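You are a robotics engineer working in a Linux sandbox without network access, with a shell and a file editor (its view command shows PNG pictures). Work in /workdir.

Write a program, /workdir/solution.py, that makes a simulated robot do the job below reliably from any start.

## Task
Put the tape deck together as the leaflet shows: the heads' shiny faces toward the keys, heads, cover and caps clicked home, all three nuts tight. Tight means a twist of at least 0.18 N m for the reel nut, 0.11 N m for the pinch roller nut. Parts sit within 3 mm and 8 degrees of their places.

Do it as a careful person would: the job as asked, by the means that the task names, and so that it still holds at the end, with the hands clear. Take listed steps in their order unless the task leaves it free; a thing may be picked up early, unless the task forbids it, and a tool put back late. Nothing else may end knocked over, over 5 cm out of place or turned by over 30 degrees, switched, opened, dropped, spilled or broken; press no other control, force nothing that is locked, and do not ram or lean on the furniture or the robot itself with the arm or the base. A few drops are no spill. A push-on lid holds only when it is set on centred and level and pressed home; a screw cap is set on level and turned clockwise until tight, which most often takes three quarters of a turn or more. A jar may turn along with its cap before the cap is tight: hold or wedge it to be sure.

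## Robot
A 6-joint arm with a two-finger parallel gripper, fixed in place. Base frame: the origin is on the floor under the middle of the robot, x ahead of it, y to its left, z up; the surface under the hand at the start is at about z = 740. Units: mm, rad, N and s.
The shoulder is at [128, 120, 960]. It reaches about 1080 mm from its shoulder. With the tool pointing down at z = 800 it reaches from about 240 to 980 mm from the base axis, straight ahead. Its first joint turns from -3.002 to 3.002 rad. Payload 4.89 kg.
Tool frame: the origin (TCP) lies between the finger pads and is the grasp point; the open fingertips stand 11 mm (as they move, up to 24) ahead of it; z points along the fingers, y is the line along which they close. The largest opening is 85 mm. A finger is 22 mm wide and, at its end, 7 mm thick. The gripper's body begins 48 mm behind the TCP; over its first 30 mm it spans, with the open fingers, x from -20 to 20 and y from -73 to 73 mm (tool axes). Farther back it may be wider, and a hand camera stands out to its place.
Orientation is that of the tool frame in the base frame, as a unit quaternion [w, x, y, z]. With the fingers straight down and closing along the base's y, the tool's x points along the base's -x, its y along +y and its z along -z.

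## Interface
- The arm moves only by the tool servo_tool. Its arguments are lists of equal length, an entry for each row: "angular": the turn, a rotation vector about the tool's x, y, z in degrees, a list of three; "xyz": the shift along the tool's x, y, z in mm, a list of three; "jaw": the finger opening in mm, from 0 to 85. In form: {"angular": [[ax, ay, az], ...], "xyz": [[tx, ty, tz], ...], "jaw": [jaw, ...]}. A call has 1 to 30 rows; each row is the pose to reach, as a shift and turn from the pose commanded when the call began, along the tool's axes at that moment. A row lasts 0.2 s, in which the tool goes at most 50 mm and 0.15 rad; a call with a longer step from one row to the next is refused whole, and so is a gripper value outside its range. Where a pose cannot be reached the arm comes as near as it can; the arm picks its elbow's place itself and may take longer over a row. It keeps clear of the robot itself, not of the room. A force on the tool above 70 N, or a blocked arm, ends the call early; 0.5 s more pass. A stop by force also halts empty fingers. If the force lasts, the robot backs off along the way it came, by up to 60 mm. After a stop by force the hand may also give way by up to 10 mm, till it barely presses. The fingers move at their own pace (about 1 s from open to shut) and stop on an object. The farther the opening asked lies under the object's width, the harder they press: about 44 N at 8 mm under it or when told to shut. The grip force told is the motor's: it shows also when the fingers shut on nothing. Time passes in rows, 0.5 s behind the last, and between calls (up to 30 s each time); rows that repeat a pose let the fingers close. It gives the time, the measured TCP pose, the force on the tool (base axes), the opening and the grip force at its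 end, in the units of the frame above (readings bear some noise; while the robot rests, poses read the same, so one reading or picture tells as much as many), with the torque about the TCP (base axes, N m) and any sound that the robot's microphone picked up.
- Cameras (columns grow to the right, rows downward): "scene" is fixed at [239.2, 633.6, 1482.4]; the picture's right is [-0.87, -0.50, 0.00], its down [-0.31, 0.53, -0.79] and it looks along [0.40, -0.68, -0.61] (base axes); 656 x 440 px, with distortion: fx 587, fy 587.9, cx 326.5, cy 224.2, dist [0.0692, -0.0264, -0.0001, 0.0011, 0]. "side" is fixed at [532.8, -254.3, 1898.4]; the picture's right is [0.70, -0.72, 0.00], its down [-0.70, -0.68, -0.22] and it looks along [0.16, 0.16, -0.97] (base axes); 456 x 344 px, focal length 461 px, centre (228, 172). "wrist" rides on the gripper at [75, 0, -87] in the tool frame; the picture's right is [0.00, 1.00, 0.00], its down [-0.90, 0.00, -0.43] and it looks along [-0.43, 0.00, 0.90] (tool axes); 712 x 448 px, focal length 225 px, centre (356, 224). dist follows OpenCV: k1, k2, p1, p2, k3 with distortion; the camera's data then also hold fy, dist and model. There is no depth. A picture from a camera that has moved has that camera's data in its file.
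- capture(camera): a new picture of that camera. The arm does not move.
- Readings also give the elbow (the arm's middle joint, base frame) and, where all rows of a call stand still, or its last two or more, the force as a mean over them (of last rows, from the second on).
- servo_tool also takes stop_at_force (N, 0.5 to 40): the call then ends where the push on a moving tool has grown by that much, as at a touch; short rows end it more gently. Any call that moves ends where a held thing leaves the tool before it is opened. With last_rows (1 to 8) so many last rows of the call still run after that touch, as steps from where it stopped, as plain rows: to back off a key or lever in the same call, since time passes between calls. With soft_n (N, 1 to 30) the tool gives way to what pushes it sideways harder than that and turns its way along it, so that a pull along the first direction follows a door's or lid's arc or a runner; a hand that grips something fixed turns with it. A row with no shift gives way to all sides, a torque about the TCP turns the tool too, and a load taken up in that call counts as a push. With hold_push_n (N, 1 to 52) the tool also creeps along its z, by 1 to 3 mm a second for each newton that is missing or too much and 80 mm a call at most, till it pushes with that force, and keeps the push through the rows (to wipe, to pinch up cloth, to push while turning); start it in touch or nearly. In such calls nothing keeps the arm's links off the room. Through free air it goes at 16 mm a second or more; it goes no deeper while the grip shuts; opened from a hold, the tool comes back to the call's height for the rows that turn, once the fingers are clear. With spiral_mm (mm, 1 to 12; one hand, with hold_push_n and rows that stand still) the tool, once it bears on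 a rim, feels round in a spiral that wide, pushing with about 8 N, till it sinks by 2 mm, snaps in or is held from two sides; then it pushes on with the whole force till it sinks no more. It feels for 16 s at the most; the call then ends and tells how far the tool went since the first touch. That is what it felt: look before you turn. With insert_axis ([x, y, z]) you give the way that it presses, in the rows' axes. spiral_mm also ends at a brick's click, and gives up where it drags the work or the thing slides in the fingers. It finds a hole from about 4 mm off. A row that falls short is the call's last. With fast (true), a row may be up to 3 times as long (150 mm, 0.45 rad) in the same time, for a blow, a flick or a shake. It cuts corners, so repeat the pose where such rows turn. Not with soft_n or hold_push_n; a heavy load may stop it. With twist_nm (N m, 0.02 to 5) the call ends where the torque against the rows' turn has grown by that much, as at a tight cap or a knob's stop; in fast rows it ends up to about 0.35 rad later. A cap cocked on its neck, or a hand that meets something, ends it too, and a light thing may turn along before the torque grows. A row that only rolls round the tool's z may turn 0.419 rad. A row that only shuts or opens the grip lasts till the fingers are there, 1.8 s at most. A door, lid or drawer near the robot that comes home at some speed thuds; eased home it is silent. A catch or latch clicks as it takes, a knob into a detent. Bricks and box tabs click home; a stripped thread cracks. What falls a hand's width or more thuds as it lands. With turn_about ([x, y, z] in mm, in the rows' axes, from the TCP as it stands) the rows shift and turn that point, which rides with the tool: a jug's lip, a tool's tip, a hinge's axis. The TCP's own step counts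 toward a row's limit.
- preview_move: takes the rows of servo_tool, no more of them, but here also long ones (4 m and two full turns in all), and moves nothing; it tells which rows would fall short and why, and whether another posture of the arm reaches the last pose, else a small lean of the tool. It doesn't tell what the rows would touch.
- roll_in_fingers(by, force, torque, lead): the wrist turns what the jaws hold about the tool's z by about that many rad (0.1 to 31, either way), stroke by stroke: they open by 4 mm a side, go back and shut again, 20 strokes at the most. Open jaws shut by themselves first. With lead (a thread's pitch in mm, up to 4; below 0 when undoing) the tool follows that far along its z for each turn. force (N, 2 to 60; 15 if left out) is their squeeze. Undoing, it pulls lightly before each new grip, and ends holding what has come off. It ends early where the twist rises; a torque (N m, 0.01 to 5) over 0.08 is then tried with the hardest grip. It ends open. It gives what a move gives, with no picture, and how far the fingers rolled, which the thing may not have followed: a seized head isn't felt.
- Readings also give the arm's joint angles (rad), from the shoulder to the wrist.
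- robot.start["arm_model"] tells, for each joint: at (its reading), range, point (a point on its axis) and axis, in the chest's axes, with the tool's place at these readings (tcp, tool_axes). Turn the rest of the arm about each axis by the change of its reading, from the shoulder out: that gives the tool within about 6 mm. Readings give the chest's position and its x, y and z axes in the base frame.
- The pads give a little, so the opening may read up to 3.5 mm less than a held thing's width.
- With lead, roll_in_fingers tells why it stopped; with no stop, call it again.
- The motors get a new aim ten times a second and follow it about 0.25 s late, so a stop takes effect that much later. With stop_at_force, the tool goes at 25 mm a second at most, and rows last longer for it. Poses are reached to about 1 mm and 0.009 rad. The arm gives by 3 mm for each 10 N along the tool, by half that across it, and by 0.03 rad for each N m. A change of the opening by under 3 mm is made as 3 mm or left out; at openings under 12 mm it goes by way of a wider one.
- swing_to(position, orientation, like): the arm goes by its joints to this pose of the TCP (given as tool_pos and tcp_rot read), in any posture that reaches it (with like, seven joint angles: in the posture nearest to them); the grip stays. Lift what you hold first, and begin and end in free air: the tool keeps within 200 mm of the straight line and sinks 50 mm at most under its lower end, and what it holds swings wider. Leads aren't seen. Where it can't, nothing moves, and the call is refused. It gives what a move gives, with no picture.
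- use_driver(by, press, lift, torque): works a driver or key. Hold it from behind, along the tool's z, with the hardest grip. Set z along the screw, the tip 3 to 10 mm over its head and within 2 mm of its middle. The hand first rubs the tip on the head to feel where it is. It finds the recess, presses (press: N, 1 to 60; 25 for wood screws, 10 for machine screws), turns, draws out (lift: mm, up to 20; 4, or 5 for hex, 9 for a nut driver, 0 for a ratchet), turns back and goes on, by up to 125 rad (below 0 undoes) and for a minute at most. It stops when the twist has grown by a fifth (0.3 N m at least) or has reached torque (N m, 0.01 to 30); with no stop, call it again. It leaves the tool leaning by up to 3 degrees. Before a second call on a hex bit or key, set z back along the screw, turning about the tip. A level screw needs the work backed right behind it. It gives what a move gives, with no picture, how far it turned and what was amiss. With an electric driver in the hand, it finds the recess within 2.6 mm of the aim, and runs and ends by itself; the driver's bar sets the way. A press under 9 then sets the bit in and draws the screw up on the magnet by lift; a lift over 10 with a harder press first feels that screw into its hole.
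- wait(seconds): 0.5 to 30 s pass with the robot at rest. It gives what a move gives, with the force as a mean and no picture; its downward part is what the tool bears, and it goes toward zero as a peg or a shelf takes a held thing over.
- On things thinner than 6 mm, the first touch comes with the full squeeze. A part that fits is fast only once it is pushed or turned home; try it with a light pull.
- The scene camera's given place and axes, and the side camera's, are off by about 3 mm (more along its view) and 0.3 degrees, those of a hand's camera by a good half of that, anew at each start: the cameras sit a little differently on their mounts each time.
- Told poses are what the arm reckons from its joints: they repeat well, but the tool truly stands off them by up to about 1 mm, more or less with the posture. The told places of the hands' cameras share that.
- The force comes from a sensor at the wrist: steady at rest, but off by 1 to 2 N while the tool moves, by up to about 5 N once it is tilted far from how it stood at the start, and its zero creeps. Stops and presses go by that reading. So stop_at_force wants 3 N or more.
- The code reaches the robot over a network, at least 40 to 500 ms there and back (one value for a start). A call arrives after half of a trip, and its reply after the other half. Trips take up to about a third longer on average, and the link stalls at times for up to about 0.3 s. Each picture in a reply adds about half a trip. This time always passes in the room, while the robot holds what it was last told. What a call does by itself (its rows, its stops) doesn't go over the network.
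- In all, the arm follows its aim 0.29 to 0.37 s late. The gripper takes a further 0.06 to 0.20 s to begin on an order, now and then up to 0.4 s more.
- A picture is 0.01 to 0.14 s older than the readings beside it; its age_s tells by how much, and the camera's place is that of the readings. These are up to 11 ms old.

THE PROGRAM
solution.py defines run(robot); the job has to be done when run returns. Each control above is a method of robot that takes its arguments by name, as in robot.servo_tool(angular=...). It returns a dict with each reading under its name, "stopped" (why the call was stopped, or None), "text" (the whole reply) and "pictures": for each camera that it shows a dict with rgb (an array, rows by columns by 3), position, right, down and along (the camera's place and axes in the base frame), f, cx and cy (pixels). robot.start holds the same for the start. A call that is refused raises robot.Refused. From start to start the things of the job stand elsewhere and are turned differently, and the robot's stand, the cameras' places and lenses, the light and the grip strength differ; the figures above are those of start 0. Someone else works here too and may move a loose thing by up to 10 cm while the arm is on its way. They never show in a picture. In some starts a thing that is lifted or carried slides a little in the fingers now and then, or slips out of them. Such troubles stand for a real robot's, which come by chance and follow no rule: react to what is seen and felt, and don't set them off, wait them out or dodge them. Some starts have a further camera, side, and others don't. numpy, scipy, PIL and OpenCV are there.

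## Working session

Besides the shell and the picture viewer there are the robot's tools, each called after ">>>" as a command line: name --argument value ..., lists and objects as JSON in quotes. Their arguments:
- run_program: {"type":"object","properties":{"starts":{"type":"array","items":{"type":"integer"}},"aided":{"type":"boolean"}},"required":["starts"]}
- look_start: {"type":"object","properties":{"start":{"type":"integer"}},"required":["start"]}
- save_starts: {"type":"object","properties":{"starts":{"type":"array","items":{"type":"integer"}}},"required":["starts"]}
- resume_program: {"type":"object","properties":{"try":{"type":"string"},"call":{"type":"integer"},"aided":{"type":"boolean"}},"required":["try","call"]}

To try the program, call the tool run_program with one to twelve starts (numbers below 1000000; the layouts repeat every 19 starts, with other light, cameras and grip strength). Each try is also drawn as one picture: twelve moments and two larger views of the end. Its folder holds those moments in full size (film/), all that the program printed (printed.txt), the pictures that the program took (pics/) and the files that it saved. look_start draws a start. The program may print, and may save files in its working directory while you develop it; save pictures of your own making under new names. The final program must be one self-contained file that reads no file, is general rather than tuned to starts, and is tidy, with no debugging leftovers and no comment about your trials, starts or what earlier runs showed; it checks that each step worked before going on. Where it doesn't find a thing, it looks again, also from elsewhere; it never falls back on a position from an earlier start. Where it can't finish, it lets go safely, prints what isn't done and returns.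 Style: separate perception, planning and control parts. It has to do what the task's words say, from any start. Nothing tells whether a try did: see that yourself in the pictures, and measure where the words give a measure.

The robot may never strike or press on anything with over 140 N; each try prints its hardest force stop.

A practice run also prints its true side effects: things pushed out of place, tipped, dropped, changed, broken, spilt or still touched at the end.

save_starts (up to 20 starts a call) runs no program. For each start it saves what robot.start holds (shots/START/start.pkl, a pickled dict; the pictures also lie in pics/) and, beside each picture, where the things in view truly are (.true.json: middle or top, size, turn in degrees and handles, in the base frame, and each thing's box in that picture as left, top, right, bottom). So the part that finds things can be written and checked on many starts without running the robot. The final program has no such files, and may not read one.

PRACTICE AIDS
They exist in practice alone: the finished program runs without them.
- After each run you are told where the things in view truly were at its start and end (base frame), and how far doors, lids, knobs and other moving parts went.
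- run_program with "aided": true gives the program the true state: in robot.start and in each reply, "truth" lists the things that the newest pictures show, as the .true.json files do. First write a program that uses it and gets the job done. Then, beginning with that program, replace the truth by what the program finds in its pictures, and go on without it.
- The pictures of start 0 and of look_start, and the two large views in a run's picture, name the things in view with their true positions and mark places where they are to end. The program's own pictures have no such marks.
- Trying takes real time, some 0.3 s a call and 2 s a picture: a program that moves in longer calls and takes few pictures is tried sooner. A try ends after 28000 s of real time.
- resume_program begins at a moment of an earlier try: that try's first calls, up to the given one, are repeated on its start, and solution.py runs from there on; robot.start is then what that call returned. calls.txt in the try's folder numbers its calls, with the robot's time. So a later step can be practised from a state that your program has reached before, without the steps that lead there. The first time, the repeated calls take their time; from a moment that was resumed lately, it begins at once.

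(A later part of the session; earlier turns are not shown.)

```bash
cd /workdir; ls; ls src dev runs; cat src/a_geometry.py; cat /tmp/pic.py
```

```text
dev
dump.py
pics
runs
shots
solution.py
src
start0
dev:
cal0.npy
cal0.py
e1.py
e2.py
e3.py
e4.py
e5.py
m1.py
m2.py
m3.py
m4.py
mont.py
off.py
xl2.py
xlib.py

runs:
002_start1
003_start0
004_start0
005_start0
006_start0
007_start0

src:
a_geometry.py
"""Put the tape deck together.

Sections: geometry, models of the things, perception, planning, control, the job.
Lengths are in mm, forces in N and angles in degrees unless a name says otherwise.
Poses are 4 x 4 matrices in the base frame.
"""
import math
from dataclasses import dataclass, field
from functools import cached_property, lru_cache

import cv2
import numpy as np
from scipy.spatial.transform import Rotation

# =====================================================================================
# Geometry
# =====================================================================================

X, Y, Z = np.eye(3)


class Trouble(Exception):
    """A step did not work out."""


def unit(vectors):
    vectors = np.asarray(vectors, float)
    return vectors / np.maximum(np.linalg.norm(vectors, axis=-1, keepdims=True), 1e-9)


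def pose(position=(0, 0, 0), rotation=None):
    matrix = np.eye(4)
    matrix[:3, 3] = position
    if rotation is not None:
        matrix[:3, :3] = rotation
    return matrix


def shift(x=0.0, y=0.0, z=0.0):
    return pose((x, y, z))


def turn(axis, degrees):
    return pose(rotation=cv2.Rodrigues(unit(axis) * math.radians(degrees))[0])


def small_motion(vector):
    """The pose for a shift (first three entries) and a rotation vector in rad (last three)."""
    return pose(vector[:3], cv2.Rodrigues(np.array(vector[3:], float))[0])


def inverse(frame):
    return pose(-frame[:3, :3].T @ frame[:3, 3], frame[:3, :3].T)


def moved(frame, points):
    return np.asarray(points, float) @ frame[:3, :3].T + frame[:3, 3]


def placed(frame, position):
    """The same orientation at another position."""
    return pose(position, frame[:3, :3])


def raised(frame, height):
    return shift(z=height) @ frame


def angle_between(a, b):
    return math.degrees(math.acos(np.clip(unit(a) @ unit(b), -1, 1)))


def aligning(a, b):
    """The shortest turn that brings direction a onto direction b."""
    axis = np.cross(a, b)
    if np.linalg.norm(axis) < 1e-9:
        axis = np.cross(a, X if abs(unit(a)[0]) < 0.9 else Y)
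    return turn(axis, angle_between(a, b))


def wrapped(degrees):
    return (degrees + 180) % 360 - 180


def heading(vector):
    return math.degrees(math.atan2(vector[1], vector[0]))


def tool_down(yaw=0.0, pitch=0.0):
    """Fingers down; a positive pitch swings the hand camera's side toward the table."""
    return turn(Z, yaw) @ turn(Y, 180 - pitch)


class Solid:
    """A box or an upright elliptic cylinder with half sizes `half` in its own frame."""

    def __init__(self, frame, half, is_round=False, colour=None):
        self.frame, self.half = frame, np.array(half, float)
        self.is_round, self.colour = is_round, colour

    def local(self, points):
        return (points - self.frame[:3, 3]) @ self.frame[:3, :3]

    def distance(self, points):
        """Distance of points from the surface, negative inside."""
        points = self.local(points)
        excess = np.abs(points) - self.half
        if self.is_round:
            radial = np.linalg.norm(points[..., :2] / self.half[:2], axis=-1) - 1
            excess = np.stack([radial * self.half[:2].min(), excess[..., 2]], -1)
        return np.linalg.norm(np.maximum(excess, 0), axis=-1) + np.minimum(excess.max(-1), 0)

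    def hides(self, points, eyes):
        """Whether the solid stands between points and eyes (the two broadcast)."""
        half = np.maximum(self.half - 0.2, 0.05)
        start = self.local(points) / half
        way = self.local(eyes) / half - start
        way = np.where(np.abs(way) < 1e-9, 1e-9, way)
        slabs = slice(2, 3) if self.is_round else slice(0, 3)
        a, b = (-1 - start[..., slabs]) / way[..., slabs], (1 - start[..., slabs]) / way[..., slabs]
        enter, leave = np.minimum(a, b).max(-1), np.maximum(a, b).min(-1)
        if self.is_round:
            square = (way[..., :2] ** 2).sum(-1)
            middle = -(start[..., :2] * way[..., :2]).sum(-1) / square
            spread = middle ** 2 - ((start[..., :2] ** 2).sum(-1) - 1) / square
            spread = np.sqrt(np.maximum(spread, 0))
            enter, leave = np.maximum(enter, middle - spread), np.minimum(leave, middle + spread)
        return np.maximum(enter, 0) < np.minimum(leave, 1)

    def outline(self, count=24):
        """Corners of the cross-section, counter-clockwise."""
        if not self.is_round:
            return np.array([[1, -1], [1, 1], [-1, 1], [-1, -1]]) * self.half[:2]
        angles = np.arange(count) * 2 * np.pi / count
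        return np.stack([np.cos(angles), np.sin(angles)], 1) * self.half[:2]

    @cached_property
    def corners(self):
        return moved(self.frame, [[x, y, side * self.half[2]]
                                  for x, y in self.outline() for side in (-1, 1)])

    def surface(self, step):
        """Points spread over the surface about `step` apart, with their normals."""
        points, normals = [], []
        ring = self.outline(max(8, int(2 * np.pi * self.half[:2].max() / step)))
        xs, ys, zs = [spaced(-h, h, step) for h in self.half]
        for a, b in zip(ring, np.roll(ring, -1, 0)):
            length = np.linalg.norm(b - a)
            for share in spaced(0, 1, step / length):
                points += [[*(a + share * (b - a)), z] for z in zs]
                normals += [[(b - a)[1] / length, (a - b)[0] / length, 0]] * len(zs)
        for x in xs:
            for y in ys:
                if not self.is_round or math.hypot(x / self.half[0], y / self.half[1]) < 0.9:
                    points += [[x, y, self.half[2]], [x, y, -self.half[2]]]
                    normals += [Z, -Z]
        return moved(self.frame, points), np.array(normals) @ self.frame[:3, :3].T

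    def at(self, frame):
        return Solid(frame @ self.frame, self.half, self.is_round, self.colour)


def spaced(start, end, step):
    """Middles of equal pieces, about `step` long, of an interval."""
    count = max(1, round(abs(end - start) / step))
    return start + (np.arange(count) + 0.5) * (end - start) / count


def box(xs, ys, zs, colour=None):
    limits = np.array([xs, ys, zs], float)
    return Solid(pose(limits.mean(1)), np.abs(limits[:, 1] - limits[:, 0]) / 2, False, colour)


def cylinder(radius, zs, x=0.0, y=0.0, colour=None):
    half = [*np.broadcast_to(radius, 2), abs(zs[1] - zs[0]) / 2]
    return Solid(shift(x, y, sum(zs) / 2), half, True, colour)


class Shape:
    """Solids and painted marks, with samples of the edges that a picture can show."""

    def __init__(self, solids, step=2.0, hidden=()):
        self.solids, self.step = list(solids) + list(hidden), step
        self._samples = []
        for solid in solids:
            self._add_solid(solid)

    def _add_solid(self, solid):
        count = int(np.clip(2 * np.pi * solid.half[:2].max() / self.step, 12, 90))
        ring, height, rotation = solid.outline(count), solid.half[2], solid.frame[:3, :3]
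        sides = unit(np.c_[np.roll(ring, -1, 0) - ring, np.zeros(len(ring))])
        normals = np.cross(sides, Z) @ rotation.T
        bulge = 1 / math.cos(math.pi / count) if solid.is_round else 1
        for i, (a, b) in enumerate(zip(ring, np.roll(ring, -1, 0))):
            for side in (-1, 1):
                self.line(*moved(solid.frame, [[*a * bulge, side * height], [*b * bulge, side * height]]),
                          normals[i], side * rotation[:, 2])
            self.line(*moved(solid.frame, [[*a, -height], [*a, height]]),
                      normals[i - 1], normals[i], solid.is_round)

    def line(self, a, b, normal=Z, other=None, smooth=False):
        """An edge between two faces; a smooth one shows only where it is on the outline."""
        a, b = np.array(a, float), np.array(b, float)
        shares = spaced(0, 1, self.step / np.linalg.norm(b - a))
        for share in shares:
            self._samples.append([*(a + share * (b - a)), *(b - a) / len(shares), *normal,
                                  *(normal if other is None else other), smooth])
        return self

    def rectangle(self, xs, ys, z):
        ring = [[xs[0], ys[0], z], [xs[1], ys[0], z], [xs[1], ys[1], z], [xs[0], ys[1], z]]
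        for a, b in zip(ring, ring[1:] + ring[:1]):
            self.line(a, b)
        return self

    def circle(self, radius, z, x=0.0, y=0.0, normal=Z, arc=(0, 360)):
        span = math.radians(arc[1] - arc[0])
        count = max(12, round(radius * span / self.step))
        angles = math.radians(arc[0]) + np.arange(count + 1) * span / count
        radius /= math.cos(span / count / 2)
        ring = np.stack([x + radius * np.cos(angles), y + radius * np.sin(angles), z + 0 * angles], 1)
        for a, b in zip(ring, ring[1:]):
            self.line(a, b, normal)
        return self

    def outside(self, points):
        return np.min([solid.distance(points) for solid in self.solids], 0) > 0

    @cached_property
    def edges(self):
        """Rows of point, tangent (as long as the sample), the two face normals and smoothness."""
        samples = np.array(self._samples, float)
        points, first, second = samples[:, :3], samples[:, 6:9], samples[:, 9:12]
        return samples[self.outside(points + 0.5 * first - 0.2 * second)
                       & self.outside(points + 0.5 * second - 0.2 * first)]

    @cached_property
    def faces(self):
        """Points, normals and colour names of samples on the coloured solids."""
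        pieces = [(*solid.surface(1.5 * self.step), solid.colour) for solid in self.solids if solid.colour]
        points, normals = (np.concatenate([piece[i] for piece in pieces]) for i in (0, 1))
        colours = np.concatenate([[piece[2]] * len(piece[0]) for piece in pieces])
        keep = self.outside(points + 0.6 * normals)
        return points[keep], normals[keep], colours[keep]

    @cached_property
    def corners(self):
        return np.concatenate([solid.corners for solid in self.solids])

    def unhidden(self, points, eyes, facing):
        """Of the eye and point pairs marked in `facing`, those that no own solid comes between."""
        eye, point = np.nonzero(facing)
        for solid in self.solids if len(self.solids) > 1 else ():
            clear = ~solid.hides(points[point], eyes[eye])
            eye, point = eye[clear], point[clear]
        return eye, point

    def edges_seen(self, eyes):
        """Index pairs (eye, edge sample) that see each other; eyes are in the shape's frame."""
        edges = self.edges
        first, second = [eyes @ normals.T > (edges[:, :3] * normals).sum(1)
                         for normals in (edges[:, 6:9], edges[:, 9:12])]
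        return self.unhidden(edges[:, :3], eyes, np.where(edges[:, 12] > 0, first ^ second, first | second))
class Picture:
    """A picture with its camera. `blockers` are solids that may stand in front of a thing."""

    def __init__(self, data, mount=np.eye(4), blockers=()):
        self.rgb = np.ascontiguousarray(data["rgb"])
        axes = np.stack([data["right"], data["down"], data["along"]], 1)
        self.told = pose(data["position"], Rotation.from_matrix(axes).as_matrix())
        self.frame = self.told @ mount
        self.focal = np.array([data["f"], data.get("fy", data["f"])])
        self.centre = np.array([data["cx"], data["cy"]]) - 0.5
        self.distortion = data.get("dist")
        self.blockers = list(blockers)

    @property
    def eye(self):
        return self.frame[:3, 3]

    def project(self, points):
        local = (points - self.eye) @ self.frame[:3, :3]
        flat = np.clip(local[..., :2] / np.maximum(local[..., 2:], 1e-3), -4, 4)
        if self.distortion is not None:
            square = np.minimum((flat ** 2).sum(-1, keepdims=True), 1.5)
            flat = flat * (1 + self.distortion[0] * square + self.distortion[1] * square ** 2)
        return flat * self.focal + self.centre

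    def inside(self, pixels, border=2):
        size = np.array(self.rgb.shape[1::-1])
        return ((pixels >= border) & (pixels < size - 1 - border)).all(-1)

    def sees(self, points):
        seen = self.inside(self.project(points))
        for solid in self.blockers:
            seen &= ~solid.hides(points, self.eye)
        return seen

    @cached_property
    def gradient(self):
        """Change per pixel of the three colours along the rows and along the columns."""
        smooth = cv2.GaussianBlur(self.rgb.astype(np.float32), (0, 0), 0.7)
        return [cv2.Scharr(smooth, cv2.CV_32F, *order, scale=1 / 32) for order in ((1, 0), (0, 1))]

    @cached_property
    def light(self):
        """Local brightness, by which contrasts are divided so that edges in shade count too."""
        return cv2.GaussianBlur(self.rgb.mean(2).astype(np.float32), (0, 0), 2.5) + 40


def sample(image, pixels):
    """Bilinear values of an image at an array (rows, columns, 2) of pixel positions."""
    return cv2.remap(image, pixels.astype(np.float32), None, cv2.INTER_LINEAR,
                     borderMode=cv2.BORDER_REPLICATE)


@dataclass
class EdgeMatch:
    """Model edge samples in one picture and how far off the picture's own edges lie."""
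    points: np.ndarray
    pulls: np.ndarray       # pixels across the edge for each mm that the point moves
    offsets: np.ndarray     # pixels
    lengths: np.ndarray     # pixels
    strengths: np.ndarray   # 0 to 1


def match_edges(picture, shape, frame, reach):
    """Look up to `reach` pixels to both sides of each visible model edge for a real one."""
    edges = shape.edges[shape.edges_seen(moved(inverse(frame), [picture.eye]))[1]]
    edges = edges[picture.sees(moved(frame, edges[:, :3]))]
    if not len(edges):
        return None
    points = moved(frame, edges[:, :3])
    pixels = picture.project(points)
    along = picture.project(points + edges[:, 3:6] @ frame[:3, :3].T) - pixels
    across = unit(along) @ [[0, 1], [-1, 0]]
    steps = np.arange(-reach - 0.5, reach + 0.6, 0.5)
    spots = pixels[:, None] + steps[:, None] * across[:, None]
    light = sample(picture.light, pixels[:, None])[..., None]
    gx, gy = [sample(image, spots) / light for image in picture.gradient]
    nx, ny = across[:, 0, None, None], across[:, 1, None, None]
    contrast = np.linalg.norm(gx * nx + gy * ny, axis=2)
    straight = np.maximum(contrast - 0.7 * np.linalg.norm(gx * ny - gy * nx, axis=2), 0)[:, 1:-1]
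    before, middle, after = contrast[:, :-2], contrast[:, 1:-1], contrast[:, 2:]
    strength = straight ** 2 / (straight ** 2 + FAINT_EDGE ** 2) * ((middle >= before) & (middle > after))
    best = (strength * straight ** 0.3 * np.exp(-(steps[1:-1] / reach) ** 2)).argmax(1)
    before, middle, after, strength = [values[np.arange(len(best)), best]
                                       for values in (before, middle, after, strength)]
    offsets = steps[1:-1][best] + np.clip(0.25 * (after - before) / (2 * middle - before - after + 1e-9), -0.3, 0.3)
    pulls = np.stack([((picture.project(points + 0.1 * axis) - pixels) * across).sum(1) * 10
                      for axis in (X, Y, Z)], 1)
    return EdgeMatch(points, pulls, offsets, np.linalg.norm(along, axis=1), strength)


def motion_rows(match, frame):
    """How the offsets change with a small motion of the points in the axes of `frame`."""
    pulls = match.pulls @ frame[:3, :3]
    return np.c_[pulls, np.cross(moved(inverse(frame), match.points), pulls)]


def match_weights(match, reach):
    return match.strengths * np.minimum(match.lengths, 3) / (1 + (match.offsets / (0.35 * reach)) ** 2)


FAINT_EDGE = 0.035
```

```bash
cd /workdir; cat dev/off.py dev/mont.py dev/xl2.py dev/e5.py; cat runs/007*/printed.txt | cut -c1-220
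```

```text
import json, numpy as np, cv2, glob
from PIL import Image
def load(path):
    path=path.replace('.png','').replace('.json','')
    d=json.load(open(path+'.json')); d['rgb']=np.array(Image.open(path+'.png').convert('RGB'))
    for k in ('position','right','down','along'): d[k]=np.array(d[k],float)
    return d
def proj(c,P):
    P=np.asarray(P,float)-c['position']; z=P@c['along']
    return np.stack([c['cx']+c['f']*(P@c['right'])/z, c['cy']+c['f']*(P@c['down'])/z],-1)
def ray(c,uv):
    uv=np.asarray(uv,float)
    return c['along']+((uv[...,0:1]-c['cx'])/c['f'])*c['right']+((uv[...,1:2]-c['cy'])/c['f'])*c['down']
def back(c,uv,z):
    r=ray(c,uv); t=(z-c['position'][2])/r[...,2:3]; return c['position']+t*r
def tri(obs):
    A=np.zeros((3,3));b=np.zeros(3)
    for c,uv in obs:
        r=ray(c,uv); r/=np.linalg.norm(r); M=np.eye(3)-np.outer(r,r); A+=M;b+=M@c['position']
    P=np.linalg.solve(A,b); return P,[np.round(proj(c,P)-uv,1) for c,uv in obs]
def plane(c,o,ex,ey,xr,yr,res,grid=10):
    xs=np.arange(xr[0],xr[1],res); ys=np.arange(yr[0],yr[1],res)
    P=np.asarray(o,float)+xs[None,:,None]*np.asarray(ex,float)+ys[:,None,None]*np.asarray(ey,float)
    uv=proj(c,P).astype(np.float32)-0.5
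    im=cv2.remap(c['rgb'],uv[...,0],uv[...,1],cv2.INTER_CUBIC)
    if grid:
        for g in np.arange(np.ceil(xr[0]/grid)*grid,xr[1],grid):
            i=int(round((g-xr[0])/res)); im[::6,min(i,im.shape[1]-1)]=(0,255,255); cv2.putText(im,f'{g:.0f}',(i+1,10),0,0.35,(255,255,0))
        for g in np.arange(np.ceil(yr[0]/grid)*grid,yr[1],grid):
            i=int(round((g-yr[0])/res)); im[min(i,im.shape[0]-1),::6]=(0,255,255); cv2.putText(im,f'{g:.0f}',(0,i-1),0,0.35,(255,255,0))
    return im
def save(ims,path,cols=1):
    if not isinstance(ims,list): ims=[ims]
    h=max(i.shape[0] for i in ims);w=max(i.shape[1] for i in ims)
    M=np.zeros((h*((len(ims)+cols-1)//cols),w*cols,3),np.uint8)
    for k,i in enumerate(ims): M[h*(k//cols):h*(k//cols)+i.shape[0],w*(k%cols):w*(k%cols)+i.shape[1]]=i
    Image.fromarray(M).save(path)
from scipy.spatial.transform import Rotation as Rot
def corr(c,x):
    C=np.stack([c['right'],c['down'],c['along']],1); d=dict(c)
    d['position']=c['position']+C@x[:3]; C=C@Rot.from_rotvec(x[3:6]).as_matrix()
    d['right'],d['down'],d['along']=C.T
    return d
X0=np.array([1.6,0.36,0.13,*np.radians([-0.128,0.037,0.019])])
def L0(r,n):
    if isinstance(n,int): f=sorted(glob.glob(f'/workdir/runs/{r}_start0/pics/*wrist.png'))[1:][n]
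    else: f=f'/workdir/runs/{r}_start0/pics/{n}_wrist'
    return corr(load(f),X0)
def projd(c,P):
    P=np.asarray(P,float)-c['position']; z=P@c['along']; x=(P@c['right'])/z; y=(P@c['down'])/z
    k1,k2,p1,p2,k3=c['dist']; r2=x*x+y*y; g=1+k1*r2+k2*r2*r2
    return np.stack([c['cx']+c['f']*(x*g+2*p1*x*y+p2*(r2+2*x*x)), c['cy']+c['fy']*(y*g+p1*(r2+2*y*y)+2*p2*x*y)],-1)
import sys
from PIL import Image
# usage: mont.py out cols scale [crop=l,t,r,b] files...
out,cols,sc=sys.argv[1],int(sys.argv[2]),float(sys.argv[3]); fs=sys.argv[4:]; crop=None
if fs[0].startswith('crop='): crop=tuple(map(int,fs[0][5:].split(','))); fs=fs[1:]
ims=[Image.open(f).convert('RGB') for f in fs]
if crop: ims=[i.crop(crop) for i in ims]
ims=[i.resize((int(i.width*sc),int(i.height*sc)),Image.BICUBIC) for i in ims]
w=max(i.width for i in ims);h=max(i.height for i in ims)
M=Image.new('RGB',(w*cols,h*((len(ims)+cols-1)//cols)))
from PIL import ImageDraw
for k,i in enumerate(ims):
    ImageDraw.Draw(i).text((3,3),fs[k].split('/')[-1][:-4],fill=(255,255,0))
    M.paste(i,(w*(k%cols),h*(k//cols)))
M.save(out)
np.set_printoptions(suppress=True, precision=2, linewidth=200)
SKIP=('time_s','tool_pos','tcp_rot','contact_force','ft_torque','finger_gap','gripper_force','text','pictures','elbow','chest position','chest axes','joint angles','truth','arm_model','stopped',"joints allow a turn about the tool's z of")
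def tip(w): return float(np.interp(w,[0,14,28,41,54,70,85],[23.8,24.4,23.7,22.3,20.2,16.5,11.1]))
class A:
    def __init__(s, robot):
        s.r=robot; s.take(robot.start); s.jaw=float(np.clip(s.last['finger_gap'],0,85))
    def take(s, rep):
        s.last=rep; q=rep['tcp_rot']; s.T=pose(rep['tool_pos'],Rotation.from_quat([*q[1:],q[0]]).as_matrix()); return rep
    def go(s, T, step=45, hold=0, **kw):
        while True:
            D=inverse(s.T)@T; d=D[:3,3]; w=Rotation.from_matrix(D[:3,:3]).as_rotvec()
            n=max(1,math.ceil(np.linalg.norm(d)/step),math.ceil(np.linalg.norm(w)/0.13))
            k=[(i+1)/n for i in range(min(n,30-hold))]; k+=[k[-1]]*hold
            rep=s.take(s.r.servo_tool(angular=[(np.degrees(w)*a).tolist() for a in k],xyz=[(d*a).tolist() for a in k],jaw=[s.jaw]*len(k),**kw))
            if rep['stopped'] or k[-1]==1: return rep
    def still(s,n=2,**kw):
        return s.take(s.r.servo_tool(angular=[[0,0,0]]*n,xyz=[[0,0,0]]*n,jaw=[s.jaw]*n,**kw))
    def grip(s,j): s.jaw=float(j); return s.still(1)
    def up(s,z): return s.go(placed(s.T,[*s.T[:2,3],z]))
    def cap(s,c='wrist'): return s.r.capture(camera=c)
    def show(s,tag='',ref=None):
        l=s.last
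        print(tag,'t',l['time_s'],'p' if ref is None else 'dp',s.T[:3,3]-(0 if ref is None else ref[:3,3]),'F',l['contact_force'],'T',l['ft_torque'],'gap',l['finger_gap'],'gf',l['gripper_force'],{k:v for k,v in l.items() if k not in SKIP and v and not k.startswith('stopped in')},(l['stopped'] or '')[:70])
    def pick(s,T,open_,close=0):
        s.jaw=float(open_); s.go(placed(T,[*T[:2,3],900])); s.go(T@shift(z=-30)); s.go(T,step=10,stop_at_force=8); s.show('at',T); s.grip(close); s.show('grip',T); s.up(900); s.show('up')
    def hover(s,T,h):
        s.go(placed(T,[*T[:2,3],900])); s.go(raised(T,h+3)); s.go(raised(T,h)); s.show('hover',T)
DK=pose([786,-70.5,749])@turn(Z,-90)
def top(x,y,ztip,w,yaw=0): return pose([x,y,ztip+tip(w)])@tool_down(yaw)
def dk(u,v,ztip,w,yaw=0): 
    p=moved(DK,[u,v,0]); return top(p[0],p[1],ztip,w,yaw)
def run(robot):
    a=A(robot)
    z=unit([-0.895,0.446,0]); H=pose([593.76,175.79,748],np.stack([Z,np.cross(z,Z),z],1))
    al=math.radians(50); tz=-np.array([math.sin(al),0,math.cos(al)]); tx=np.array([-math.cos(al),0,math.sin(al)])
    G=pose([0.3,0,0.3],np.stack([tx,np.cross(tz,tx),tz],1))@shift(z=-tip(18))
    a.pick(H@G,30); a.cap()
    T=DK@shift(-20,-53,78)@G
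    a.hover(T,11); a.cap(); a.cap('scene')
    a.go(raised(T,-2),step=1.5,stop_at_force=5); a.show('down',T); a.cap()
    ax=(a.T[:3,:3].T@-Z).tolist()
    a.still(10,hold_push_n=15,insert_axis=ax,spiral_mm=2); a.show('spiral',T); print(a.last['text']); a.cap()
    a.still(10,hold_push_n=30,insert_axis=ax); a.show('push',T)
    a.grip(30); a.show('open',T); a.go(a.T@shift(z=-40)); a.cap(); a.up(900)
    # cover
    a.pick(top(686,-360.5,770,32,90),50); a.cap()
    T=dk(-20,-53,818+11,32,90)
    a.hover(T,22); a.cap()
    a.go(raised(T,-2),step=2,stop_at_force=5); a.show('down',T); a.cap()
    a.still(10,hold_push_n=30,spiral_mm=2); a.show('spiral',T)
    a.still(10,hold_push_n=40); a.show('push',T)
    a.grip(45); a.up(900); a.cap()
    # sleeve
    a.pick(top(651.07,255.63,759,14,90),28); a.cap()
    T=dk(66,-46,811+10,14,90)
    a.hover(T,25); a.cap()
    a.go(raised(T,-2),step=2,stop_at_force=5); a.show('down',T)
    a.still(10,hold_push_n=10,spiral_mm=2); a.show('spiral',T)
    a.grip(22); a.up(900)
    # pinch roller, set 2.5 mm off on purpose
    a.pick(top(599.46,-109.46,743,28,0),42); a.cap()
    T=dk(74,-72,811+3,28,20)
    a.hover(shift(2.5,0,0)@T,27); a.cap()
    a.go(raised(shift(2.5,0,0)@T,-2),step=2,stop_at_force=5); a.show('down',T)
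    a.still(10,hold_push_n=10,spiral_mm=4); a.show('spiral',T)
    a.grip(34); a.up(900); a.cap()
    # pinch nut
    a.pick(top(740.85,-268.65,753,21,0),35); a.cap()
    T=dk(74,-72,824+4,21,20)
    a.hover(T,14); a.cap()
    a.go(raised(T,-2),step=1.5,stop_at_force=5); a.show('down',T)
    a.still(10,hold_push_n=8,spiral_mm=2); a.show('spiral',T); a.cap()
    for k in range(3):
        a.take(robot.roll_in_fingers(by=20,force=20,torque=0.16,lead=1.5)); a.show('roll',T); print(a.last['text'])
    a.jaw=a.last['finger_gap']; a.cap(); a.up(900); a.cap()
at t 5.7 dp [-0.07  0.24  0.06] F [-0.2, -0.6, 0.5] T [0.08, 0.0, 0.07] gap 30.0 gf 0.0 {} 
grip t 7.1 dp [-0.17  0.24  0.06] F [-0.1, -0.9, 0.6] T [0.11, 0.01, 0.07] gap 0.0 gf 33.1 {'mean force': [-0.29, -0.81, 0.38]} 
up t 8.5 p [578.6 182.5 900.8] F [-0.3, -1.2, -0.5] T [0.09, -0.11, 0.08] gap 0.0 gf 33.0 {} 
hover t 14.5 dp [-0.8   0.14 11.04] F [1.3, -0.7, 0.1] T [0.05, 0.11, 0.17] gap 0.0 gf 33.8 {} 
down t 17.5 dp [ 0.4  -0.06 -1.86] F [0.6, -0.2, 0.8] T [0.02, 0.07, 0.15] gap 0.0 gf 33.2 {} 
spiral t 35.0 dp [-0.8  -0.06 -2.16] F [0.6, -3.8, 7.5] T [0.09, 0.12, 0.2] gap 0.0 gf 34.0 {'mean force': [0.35, -0.41, 7.83], 'the tool went since the first touch': [-1.1, 0.2, 0.0]} 
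time_s: 35.0
tool_pos: [732.2, -69.4, 840.7]
tcp_rot: [-0.294, 0.648, 0.635, 0.303]
contact_force: [0.6, -3.8, 7.5]
mean force: [0.35, -0.41, 7.83]
ft_torque: [0.09, 0.12, 0.2]
finger_gap: 0.0
gripper_force: 34.0
joint angles: [-0.553, 0.757, 0.0, 1.41, 1.63, 0.848, 0.831]
elbow: [312.1, -146.9, 1268.9]
joints allow a turn about the tool's z of: [2.094, -3.84]
the tool went since the first touch: [-1.1, 0.2, 0.0]
chest position: [-0.2, 0.0, 960.1]
chest axes: [[1.0, 0.0, 0.0002], [0.0, 1.0, 0.0001], [-0.0002, -0.0001, 1.0]]
push t 38.0 dp [-0.7  -0.16 -2.46] F [-1.5, -0.3, 28.7] T [0.4, 0.11, 0.17] gap 0.0 gf 34.3 {'mean force': [-1.63, -0.41, 27.27]} 
open t 40.2 dp [-0.8  -0.16 -2.36] F [0.2, -0.5, -0.3] T [0.06, 0.04, 0.13] gap 30.0 gf 0.3 {'mean force': [0.66, -0.39, 0.03]} 
at t 51.3 dp [-0.1   0.3   0.33] F [0.0, -0.5, 0.0] T [0.09, -0.01, 0.02] gap 50.0 gf 0.0 {} 
grip t 52.9 dp [-0.1   0.3   0.43] F [-0.2, -0.2, 0.3] T [-0.01, 0.04, 0.0] gap 32.0 gf 44.0 {'mean force': [-0.08, -0.42, 0.25]} 
up t 54.2 p [ 686.5 -360.5  900.7] F [-0.1, -1.0, -1.0] T [0.16, -0.03, 0.01] gap 32.0 gf 43.9 {} 
hover t 58.6 dp [ 0.5   0.1  21.73] F [-0.1, -0.6, -0.7] T [0.09, -0.05, 0.0] gap 32.0 gf 44.1 {} 
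down t 61.7 dp [0.   0.1  5.93] F [-0.1, -1.0, -0.2] T [0.1, -0.02, -0.03] gap 32.0 gf 43.8 {} stopped in row 11: the force on the tool changed by as much as was ask
spiral t 68.6 dp [-1.    0.2  -0.67] F [-1.1, 1.3, -0.1] T [-0.02, -0.04, -0.03] gap 32.0 gf 43.5 {'mean force': [-0.81, -0.26, 7.4], 'the tool went since the first touch': [-0.4, -0.1, -1.5], 'heard': 'snap'} stopped in
push t 71.3 dp [-0.9   0.1  -0.67] F [-11.6, 5.0, 39.2] T [0.06, 0.32, -0.03] gap 32.0 gf 43.3 {'mean force': [-10.39, 4.32, 33.23]} 
at t 80.5 dp [0.13 0.27 0.3 ] F [0.0, 0.0, 0.5] T [0.02, -0.01, 0.01] gap 28.0 gf 0.1 {} 
grip t 82.1 dp [ 0.73 -0.43  0.1 ] F [0.0, 0.3, 0.4] T [-0.05, -0.02, 0.01] gap 14.0 gf 43.9 {'mean force': [0.0, 0.03, 0.32]} 
up t 83.4 p [651.7 255.2 900. ] F [0.0, -0.1, -0.9] T [0.03, -0.02, -0.02] gap 14.0 gf 43.3 {} 
hover t 89.9 dp [-0.2 -0.7 25.3] F [0.3, 0.0, -0.7] T [-0.01, 0.03, 0.01] gap 14.0 gf 43.8 {} 
down t 93.8 dp [-0.4 -0.2  1. ] F [-0.5, -1.2, -0.6] T [0.06, 0.01, 0.0] gap 14.0 gf 43.9 {} stopped in row 14: the force on the tool changed by as much as was ask
spiral t 99.2 dp [-1.4 -0.4 -0.6] F [1.2, -0.7, -0.1] T [0.08, -0.04, 0.0] gap 14.0 gf 44.2 {'mean force': [-0.95, -0.94, 6.88], 'the tool went since the first touch': [-0.9, -0.2, 0.0]} stopped in row 10: it sank and be
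at t 108.2 dp [ 0.24  0.66 -0.1 ] F [-0.1, -0.4, -0.3] T [0.07, -0.03, 0.0] gap 42.5 gf 0.0 {} 
grip t 109.5 dp [ 0.34  0.66 -0.3 ] F [-0.1, -0.4, 0.1] T [0.06, -0.03, 0.0] gap 27.5 gf 44.1 {'mean force': [-0.12, -0.5, -0.21]} 
up t 110.8 p [ 599.4 -108.7  900.3] F [0.4, 0.1, -1.6] T [-0.01, 0.03, -0.01] gap 27.5 gf 44.3 {} 
hover t 114.3 dp [-0.4 -0.1 26.6] F [0.0, -0.2, 0.4] T [0.04, -0.02, 0.0] gap 27.5 gf 43.7 {} 
down t 116.2 dp [ 3.3  0.4 23.4] F [0.6, -0.8, 0.3] T [0.12, 0.0, -0.01] gap 27.5 gf 44.1 {} stopped in row 5: the force on the tool changed by as much as was aske
spiral t 121.4 dp [ 0.7  1.  -1.2] F [-0.1, -0.7, 0.4] T [0.1, -0.06, 0.0] gap 27.5 gf 43.7 {'mean force': [0.06, 0.32, 5.62], 'the tool went since the first touch': [-2.4, 0.7, -24.4]} stopped in row 10: it sank and bea
at t 129.1 dp [ 0.65 -0.45  4.85] F [-0.5, -0.7, 0.4] T [0.12, -0.05, 0.01] gap 34.5 gf 0.1 {} stopped in row 4: the force on the tool changed by as much as was aske
grip t 130.7 dp [0.25 0.25 5.15] F [0.2, -0.4, -0.2] T [0.07, 0.02, 0.03] gap 20.8 gf 43.4 {'mean force': [-0.06, -0.43, -0.16]} 
up t 132.1 p [ 740.8 -268.5  899.6] F [-0.4, 0.0, -0.9] T [-0.01, -0.08, -0.02] gap 20.8 gf 43.7 {} 
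hover t 136.4 dp [ 0.   -0.3  14.15] F [-0.5, 0.0, 0.6] T [0.1, -0.13, -0.01] gap 20.8 gf 43.4 {} 
down t 138.3 dp [ 0.1   0.5  10.45] F [0.6, -0.4, 0.5] T [0.15, -0.01, 0.0] gap 20.8 gf 44.0 {} stopped in row 5: the force on the tool changed by as much as was aske
spiral t 143.9 dp [ 0.5   0.6  10.35] F [-1.1, -1.1, 0.2] T [0.07, -0.09, 0.02] gap 20.8 gf 44.0 {'mean force': [0.16, 1.67, 7.61], 'the tool went since the first touch': [0.4, 0.2, -0.1]} stopped in row 10: it sank and 
roll t 209.4 dp [0.   0.   8.75] F [-0.2, -0.7, -0.6] T [0.09, -0.03, -0.03] gap 31.5 gf 0.1 {'mean force': [-0.1, -0.47, -0.43], 'fingers rolled': 19.199, 'strokes': 7} 
time_s: 209.4
tool_pos: [714.0, -144.5, 860.8]
tcp_rot: [-0.002, 1.0, 0.005, -0.004]
contact_force: [-0.2, -0.7, -0.6]
mean force: [-0.1, -0.47, -0.43]
ft_torque: [0.09, -0.03, -0.03]
finger_gap: 31.5
gripper_force: 0.1
joint angles: [-0.419, 0.571, 0.0, 1.576, 2.138, 1.571, 2.712]
elbow: [273.0, -86.9, 1317.8]
chest position: [-0.2, -0.0, 959.9]
chest axes: [[1.0, 0.0, 0.0], [0.0, 1.0, 0.0], [0.0, 0.0, 1.0]]
fingers rolled: 19.199
strokes: 7
roll t 275.2 dp [-0.5   0.2   6.55] F [-0.1, -0.2, 0.0] T [0.04, -0.03, -0.03] gap 31.5 gf 0.2 {'mean force': [0.06, -0.36, -0.12], 'fingers rolled': 12.566, 'strokes': 5} 
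time_s: 275.2
tool_pos: [713.5, -144.3, 858.6]
tcp_rot: [-0.002, 1.0, 0.002, 0.003]
contact_force: [-0.1, -0.2, 0.0]
mean force: [0.06, -0.36, -0.12]
ft_torque: [0.04, -0.03, -0.03]
finger_gap: 31.5
gripper_force: 0.2
joint angles: [-0.421, 0.567, 0.0, 1.593, 2.164, 1.566, 2.716]
elbow: [272.0, -87.0, 1317.8]
chest position: [-0.2, -0.0, 959.9]
chest axes: [[1.0, 0.0, 0.0], [0.0, 1.0, 0.0], [0.0, 0.0, 1.0]]
fingers rolled: 12.566
strokes: 5
roll t 317.2 dp [-0.9   0.4   5.75] F [-0.6, 0.2, -0.5] T [-0.03, -0.12, -0.01] gap 31.5 gf 0.2 {'mean force': [-0.7, -0.01, -0.43], 'fingers rolled': 5.445, 'strokes': 4} the twist at the wrist rose to the torque asked 
time_s: 317.2
tool_pos: [713.1, -144.1, 857.8]
tcp_rot: [-0.001, 0.772, 0.635, 0.006]
contact_force: [-0.6, 0.2, -0.5]
mean force: [-0.7, -0.01, -0.43]
ft_torque: [-0.03, -0.12, -0.01]
finger_gap: 31.5
gripper_force: 0.2
joint angles: [-0.422, 0.569, 0.0, 1.595, 2.166, 1.559, 1.342]
elbow: [271.0, -87.9, 1318.1]
chest position: [-0.2, -0.0, 959.9]
chest axes: [[1.0, 0.0, 0.0], [0.0, 1.0, 0.0], [0.0, 0.0, 1.0]]
fingers rolled: 5.445
strokes: 4
stopped: the twist at the wrist rose to the torque asked for
```

```bash
cd /workdir; cp /tmp/pic.py src/pic_part.py; ls runs/007_start0 runs/007_start0/pics | head -80; P=runs/007_start0/pics; python dev/mont.py /tmp/m.png 3 1 crop=156,100,556,448 $P/007_wrist.png $P/012_wrist.png $P/015_wrist.png $P/032_wrist.png $P/036_wrist.png $P/039_wrist.png $P/053_wrist.png $P/058_wrist.png $P/072_wrist.png
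```

```text
runs/007_start0:
calls.txt
film
film.png
pics
printed.txt
solution.py

runs/007_start0/pics:
000_scene.json
000_scene.png
000_side.json
000_side.png
000_wrist.json
000_wrist.png
007_wrist.json
007_wrist.png
012_wrist.json
012_wrist.png
013_scene.json
013_scene.png
015_wrist.json
015_wrist.png
018_wrist.json
018_wrist.png
023_wrist.json
023_wrist.png
032_wrist.json
032_wrist.png
036_wrist.json
036_wrist.png
039_wrist.json
039_wrist.png
046_wrist.json
046_wrist.png
053_wrist.json
053_wrist.png
058_wrist.json
058_wrist.png
072_wrist.json
072_wrist.png
076_wrist.json
076_wrist.png
082_wrist.json
082_wrist.png
089_wrist.json
089_wrist.png
094_wrist.json
094_wrist.png
098_wrist.json
098_wrist.png
105_wrist.json
105_wrist.png
107_wrist.json
107_wrist.png
```

View /tmp/m.png

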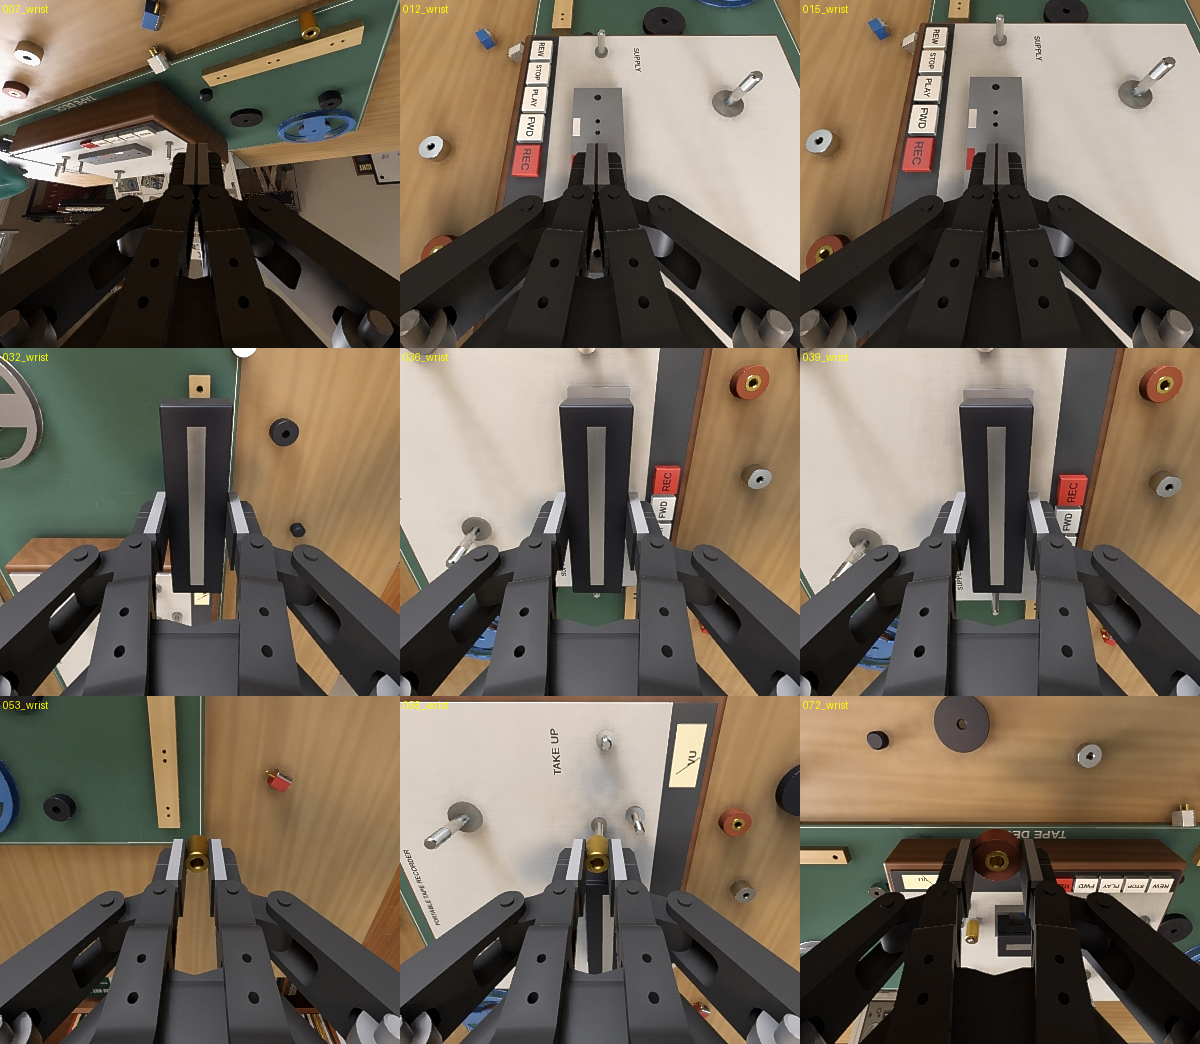

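```bash
cd /workdir; P=runs/007_start0/pics; python dev/mont.py /tmp/m.png 3 2 crop=256,160,456,360 $P/076_wrist.png $P/089_wrist.png $P/094_wrist.png $P/098_wrist.png $P/105_wrist.png $P/107_wrist.png; head -12 runs/007_start0/calls.txt | cut -c1-200
```

```text
1 2.5 s servo_tool
2 3.8 s servo_tool
3 5.7 s servo_tool
4 7.1 s servo_tool
5 8.5 s servo_tool
6 8.6 s capture
7 12.5 s servo_tool
8 13.5 s servo_tool
9 14.5 s servo_tool
10 14.6 s capture
11 14.8 s capture
12 17.5 s servo_tool
```

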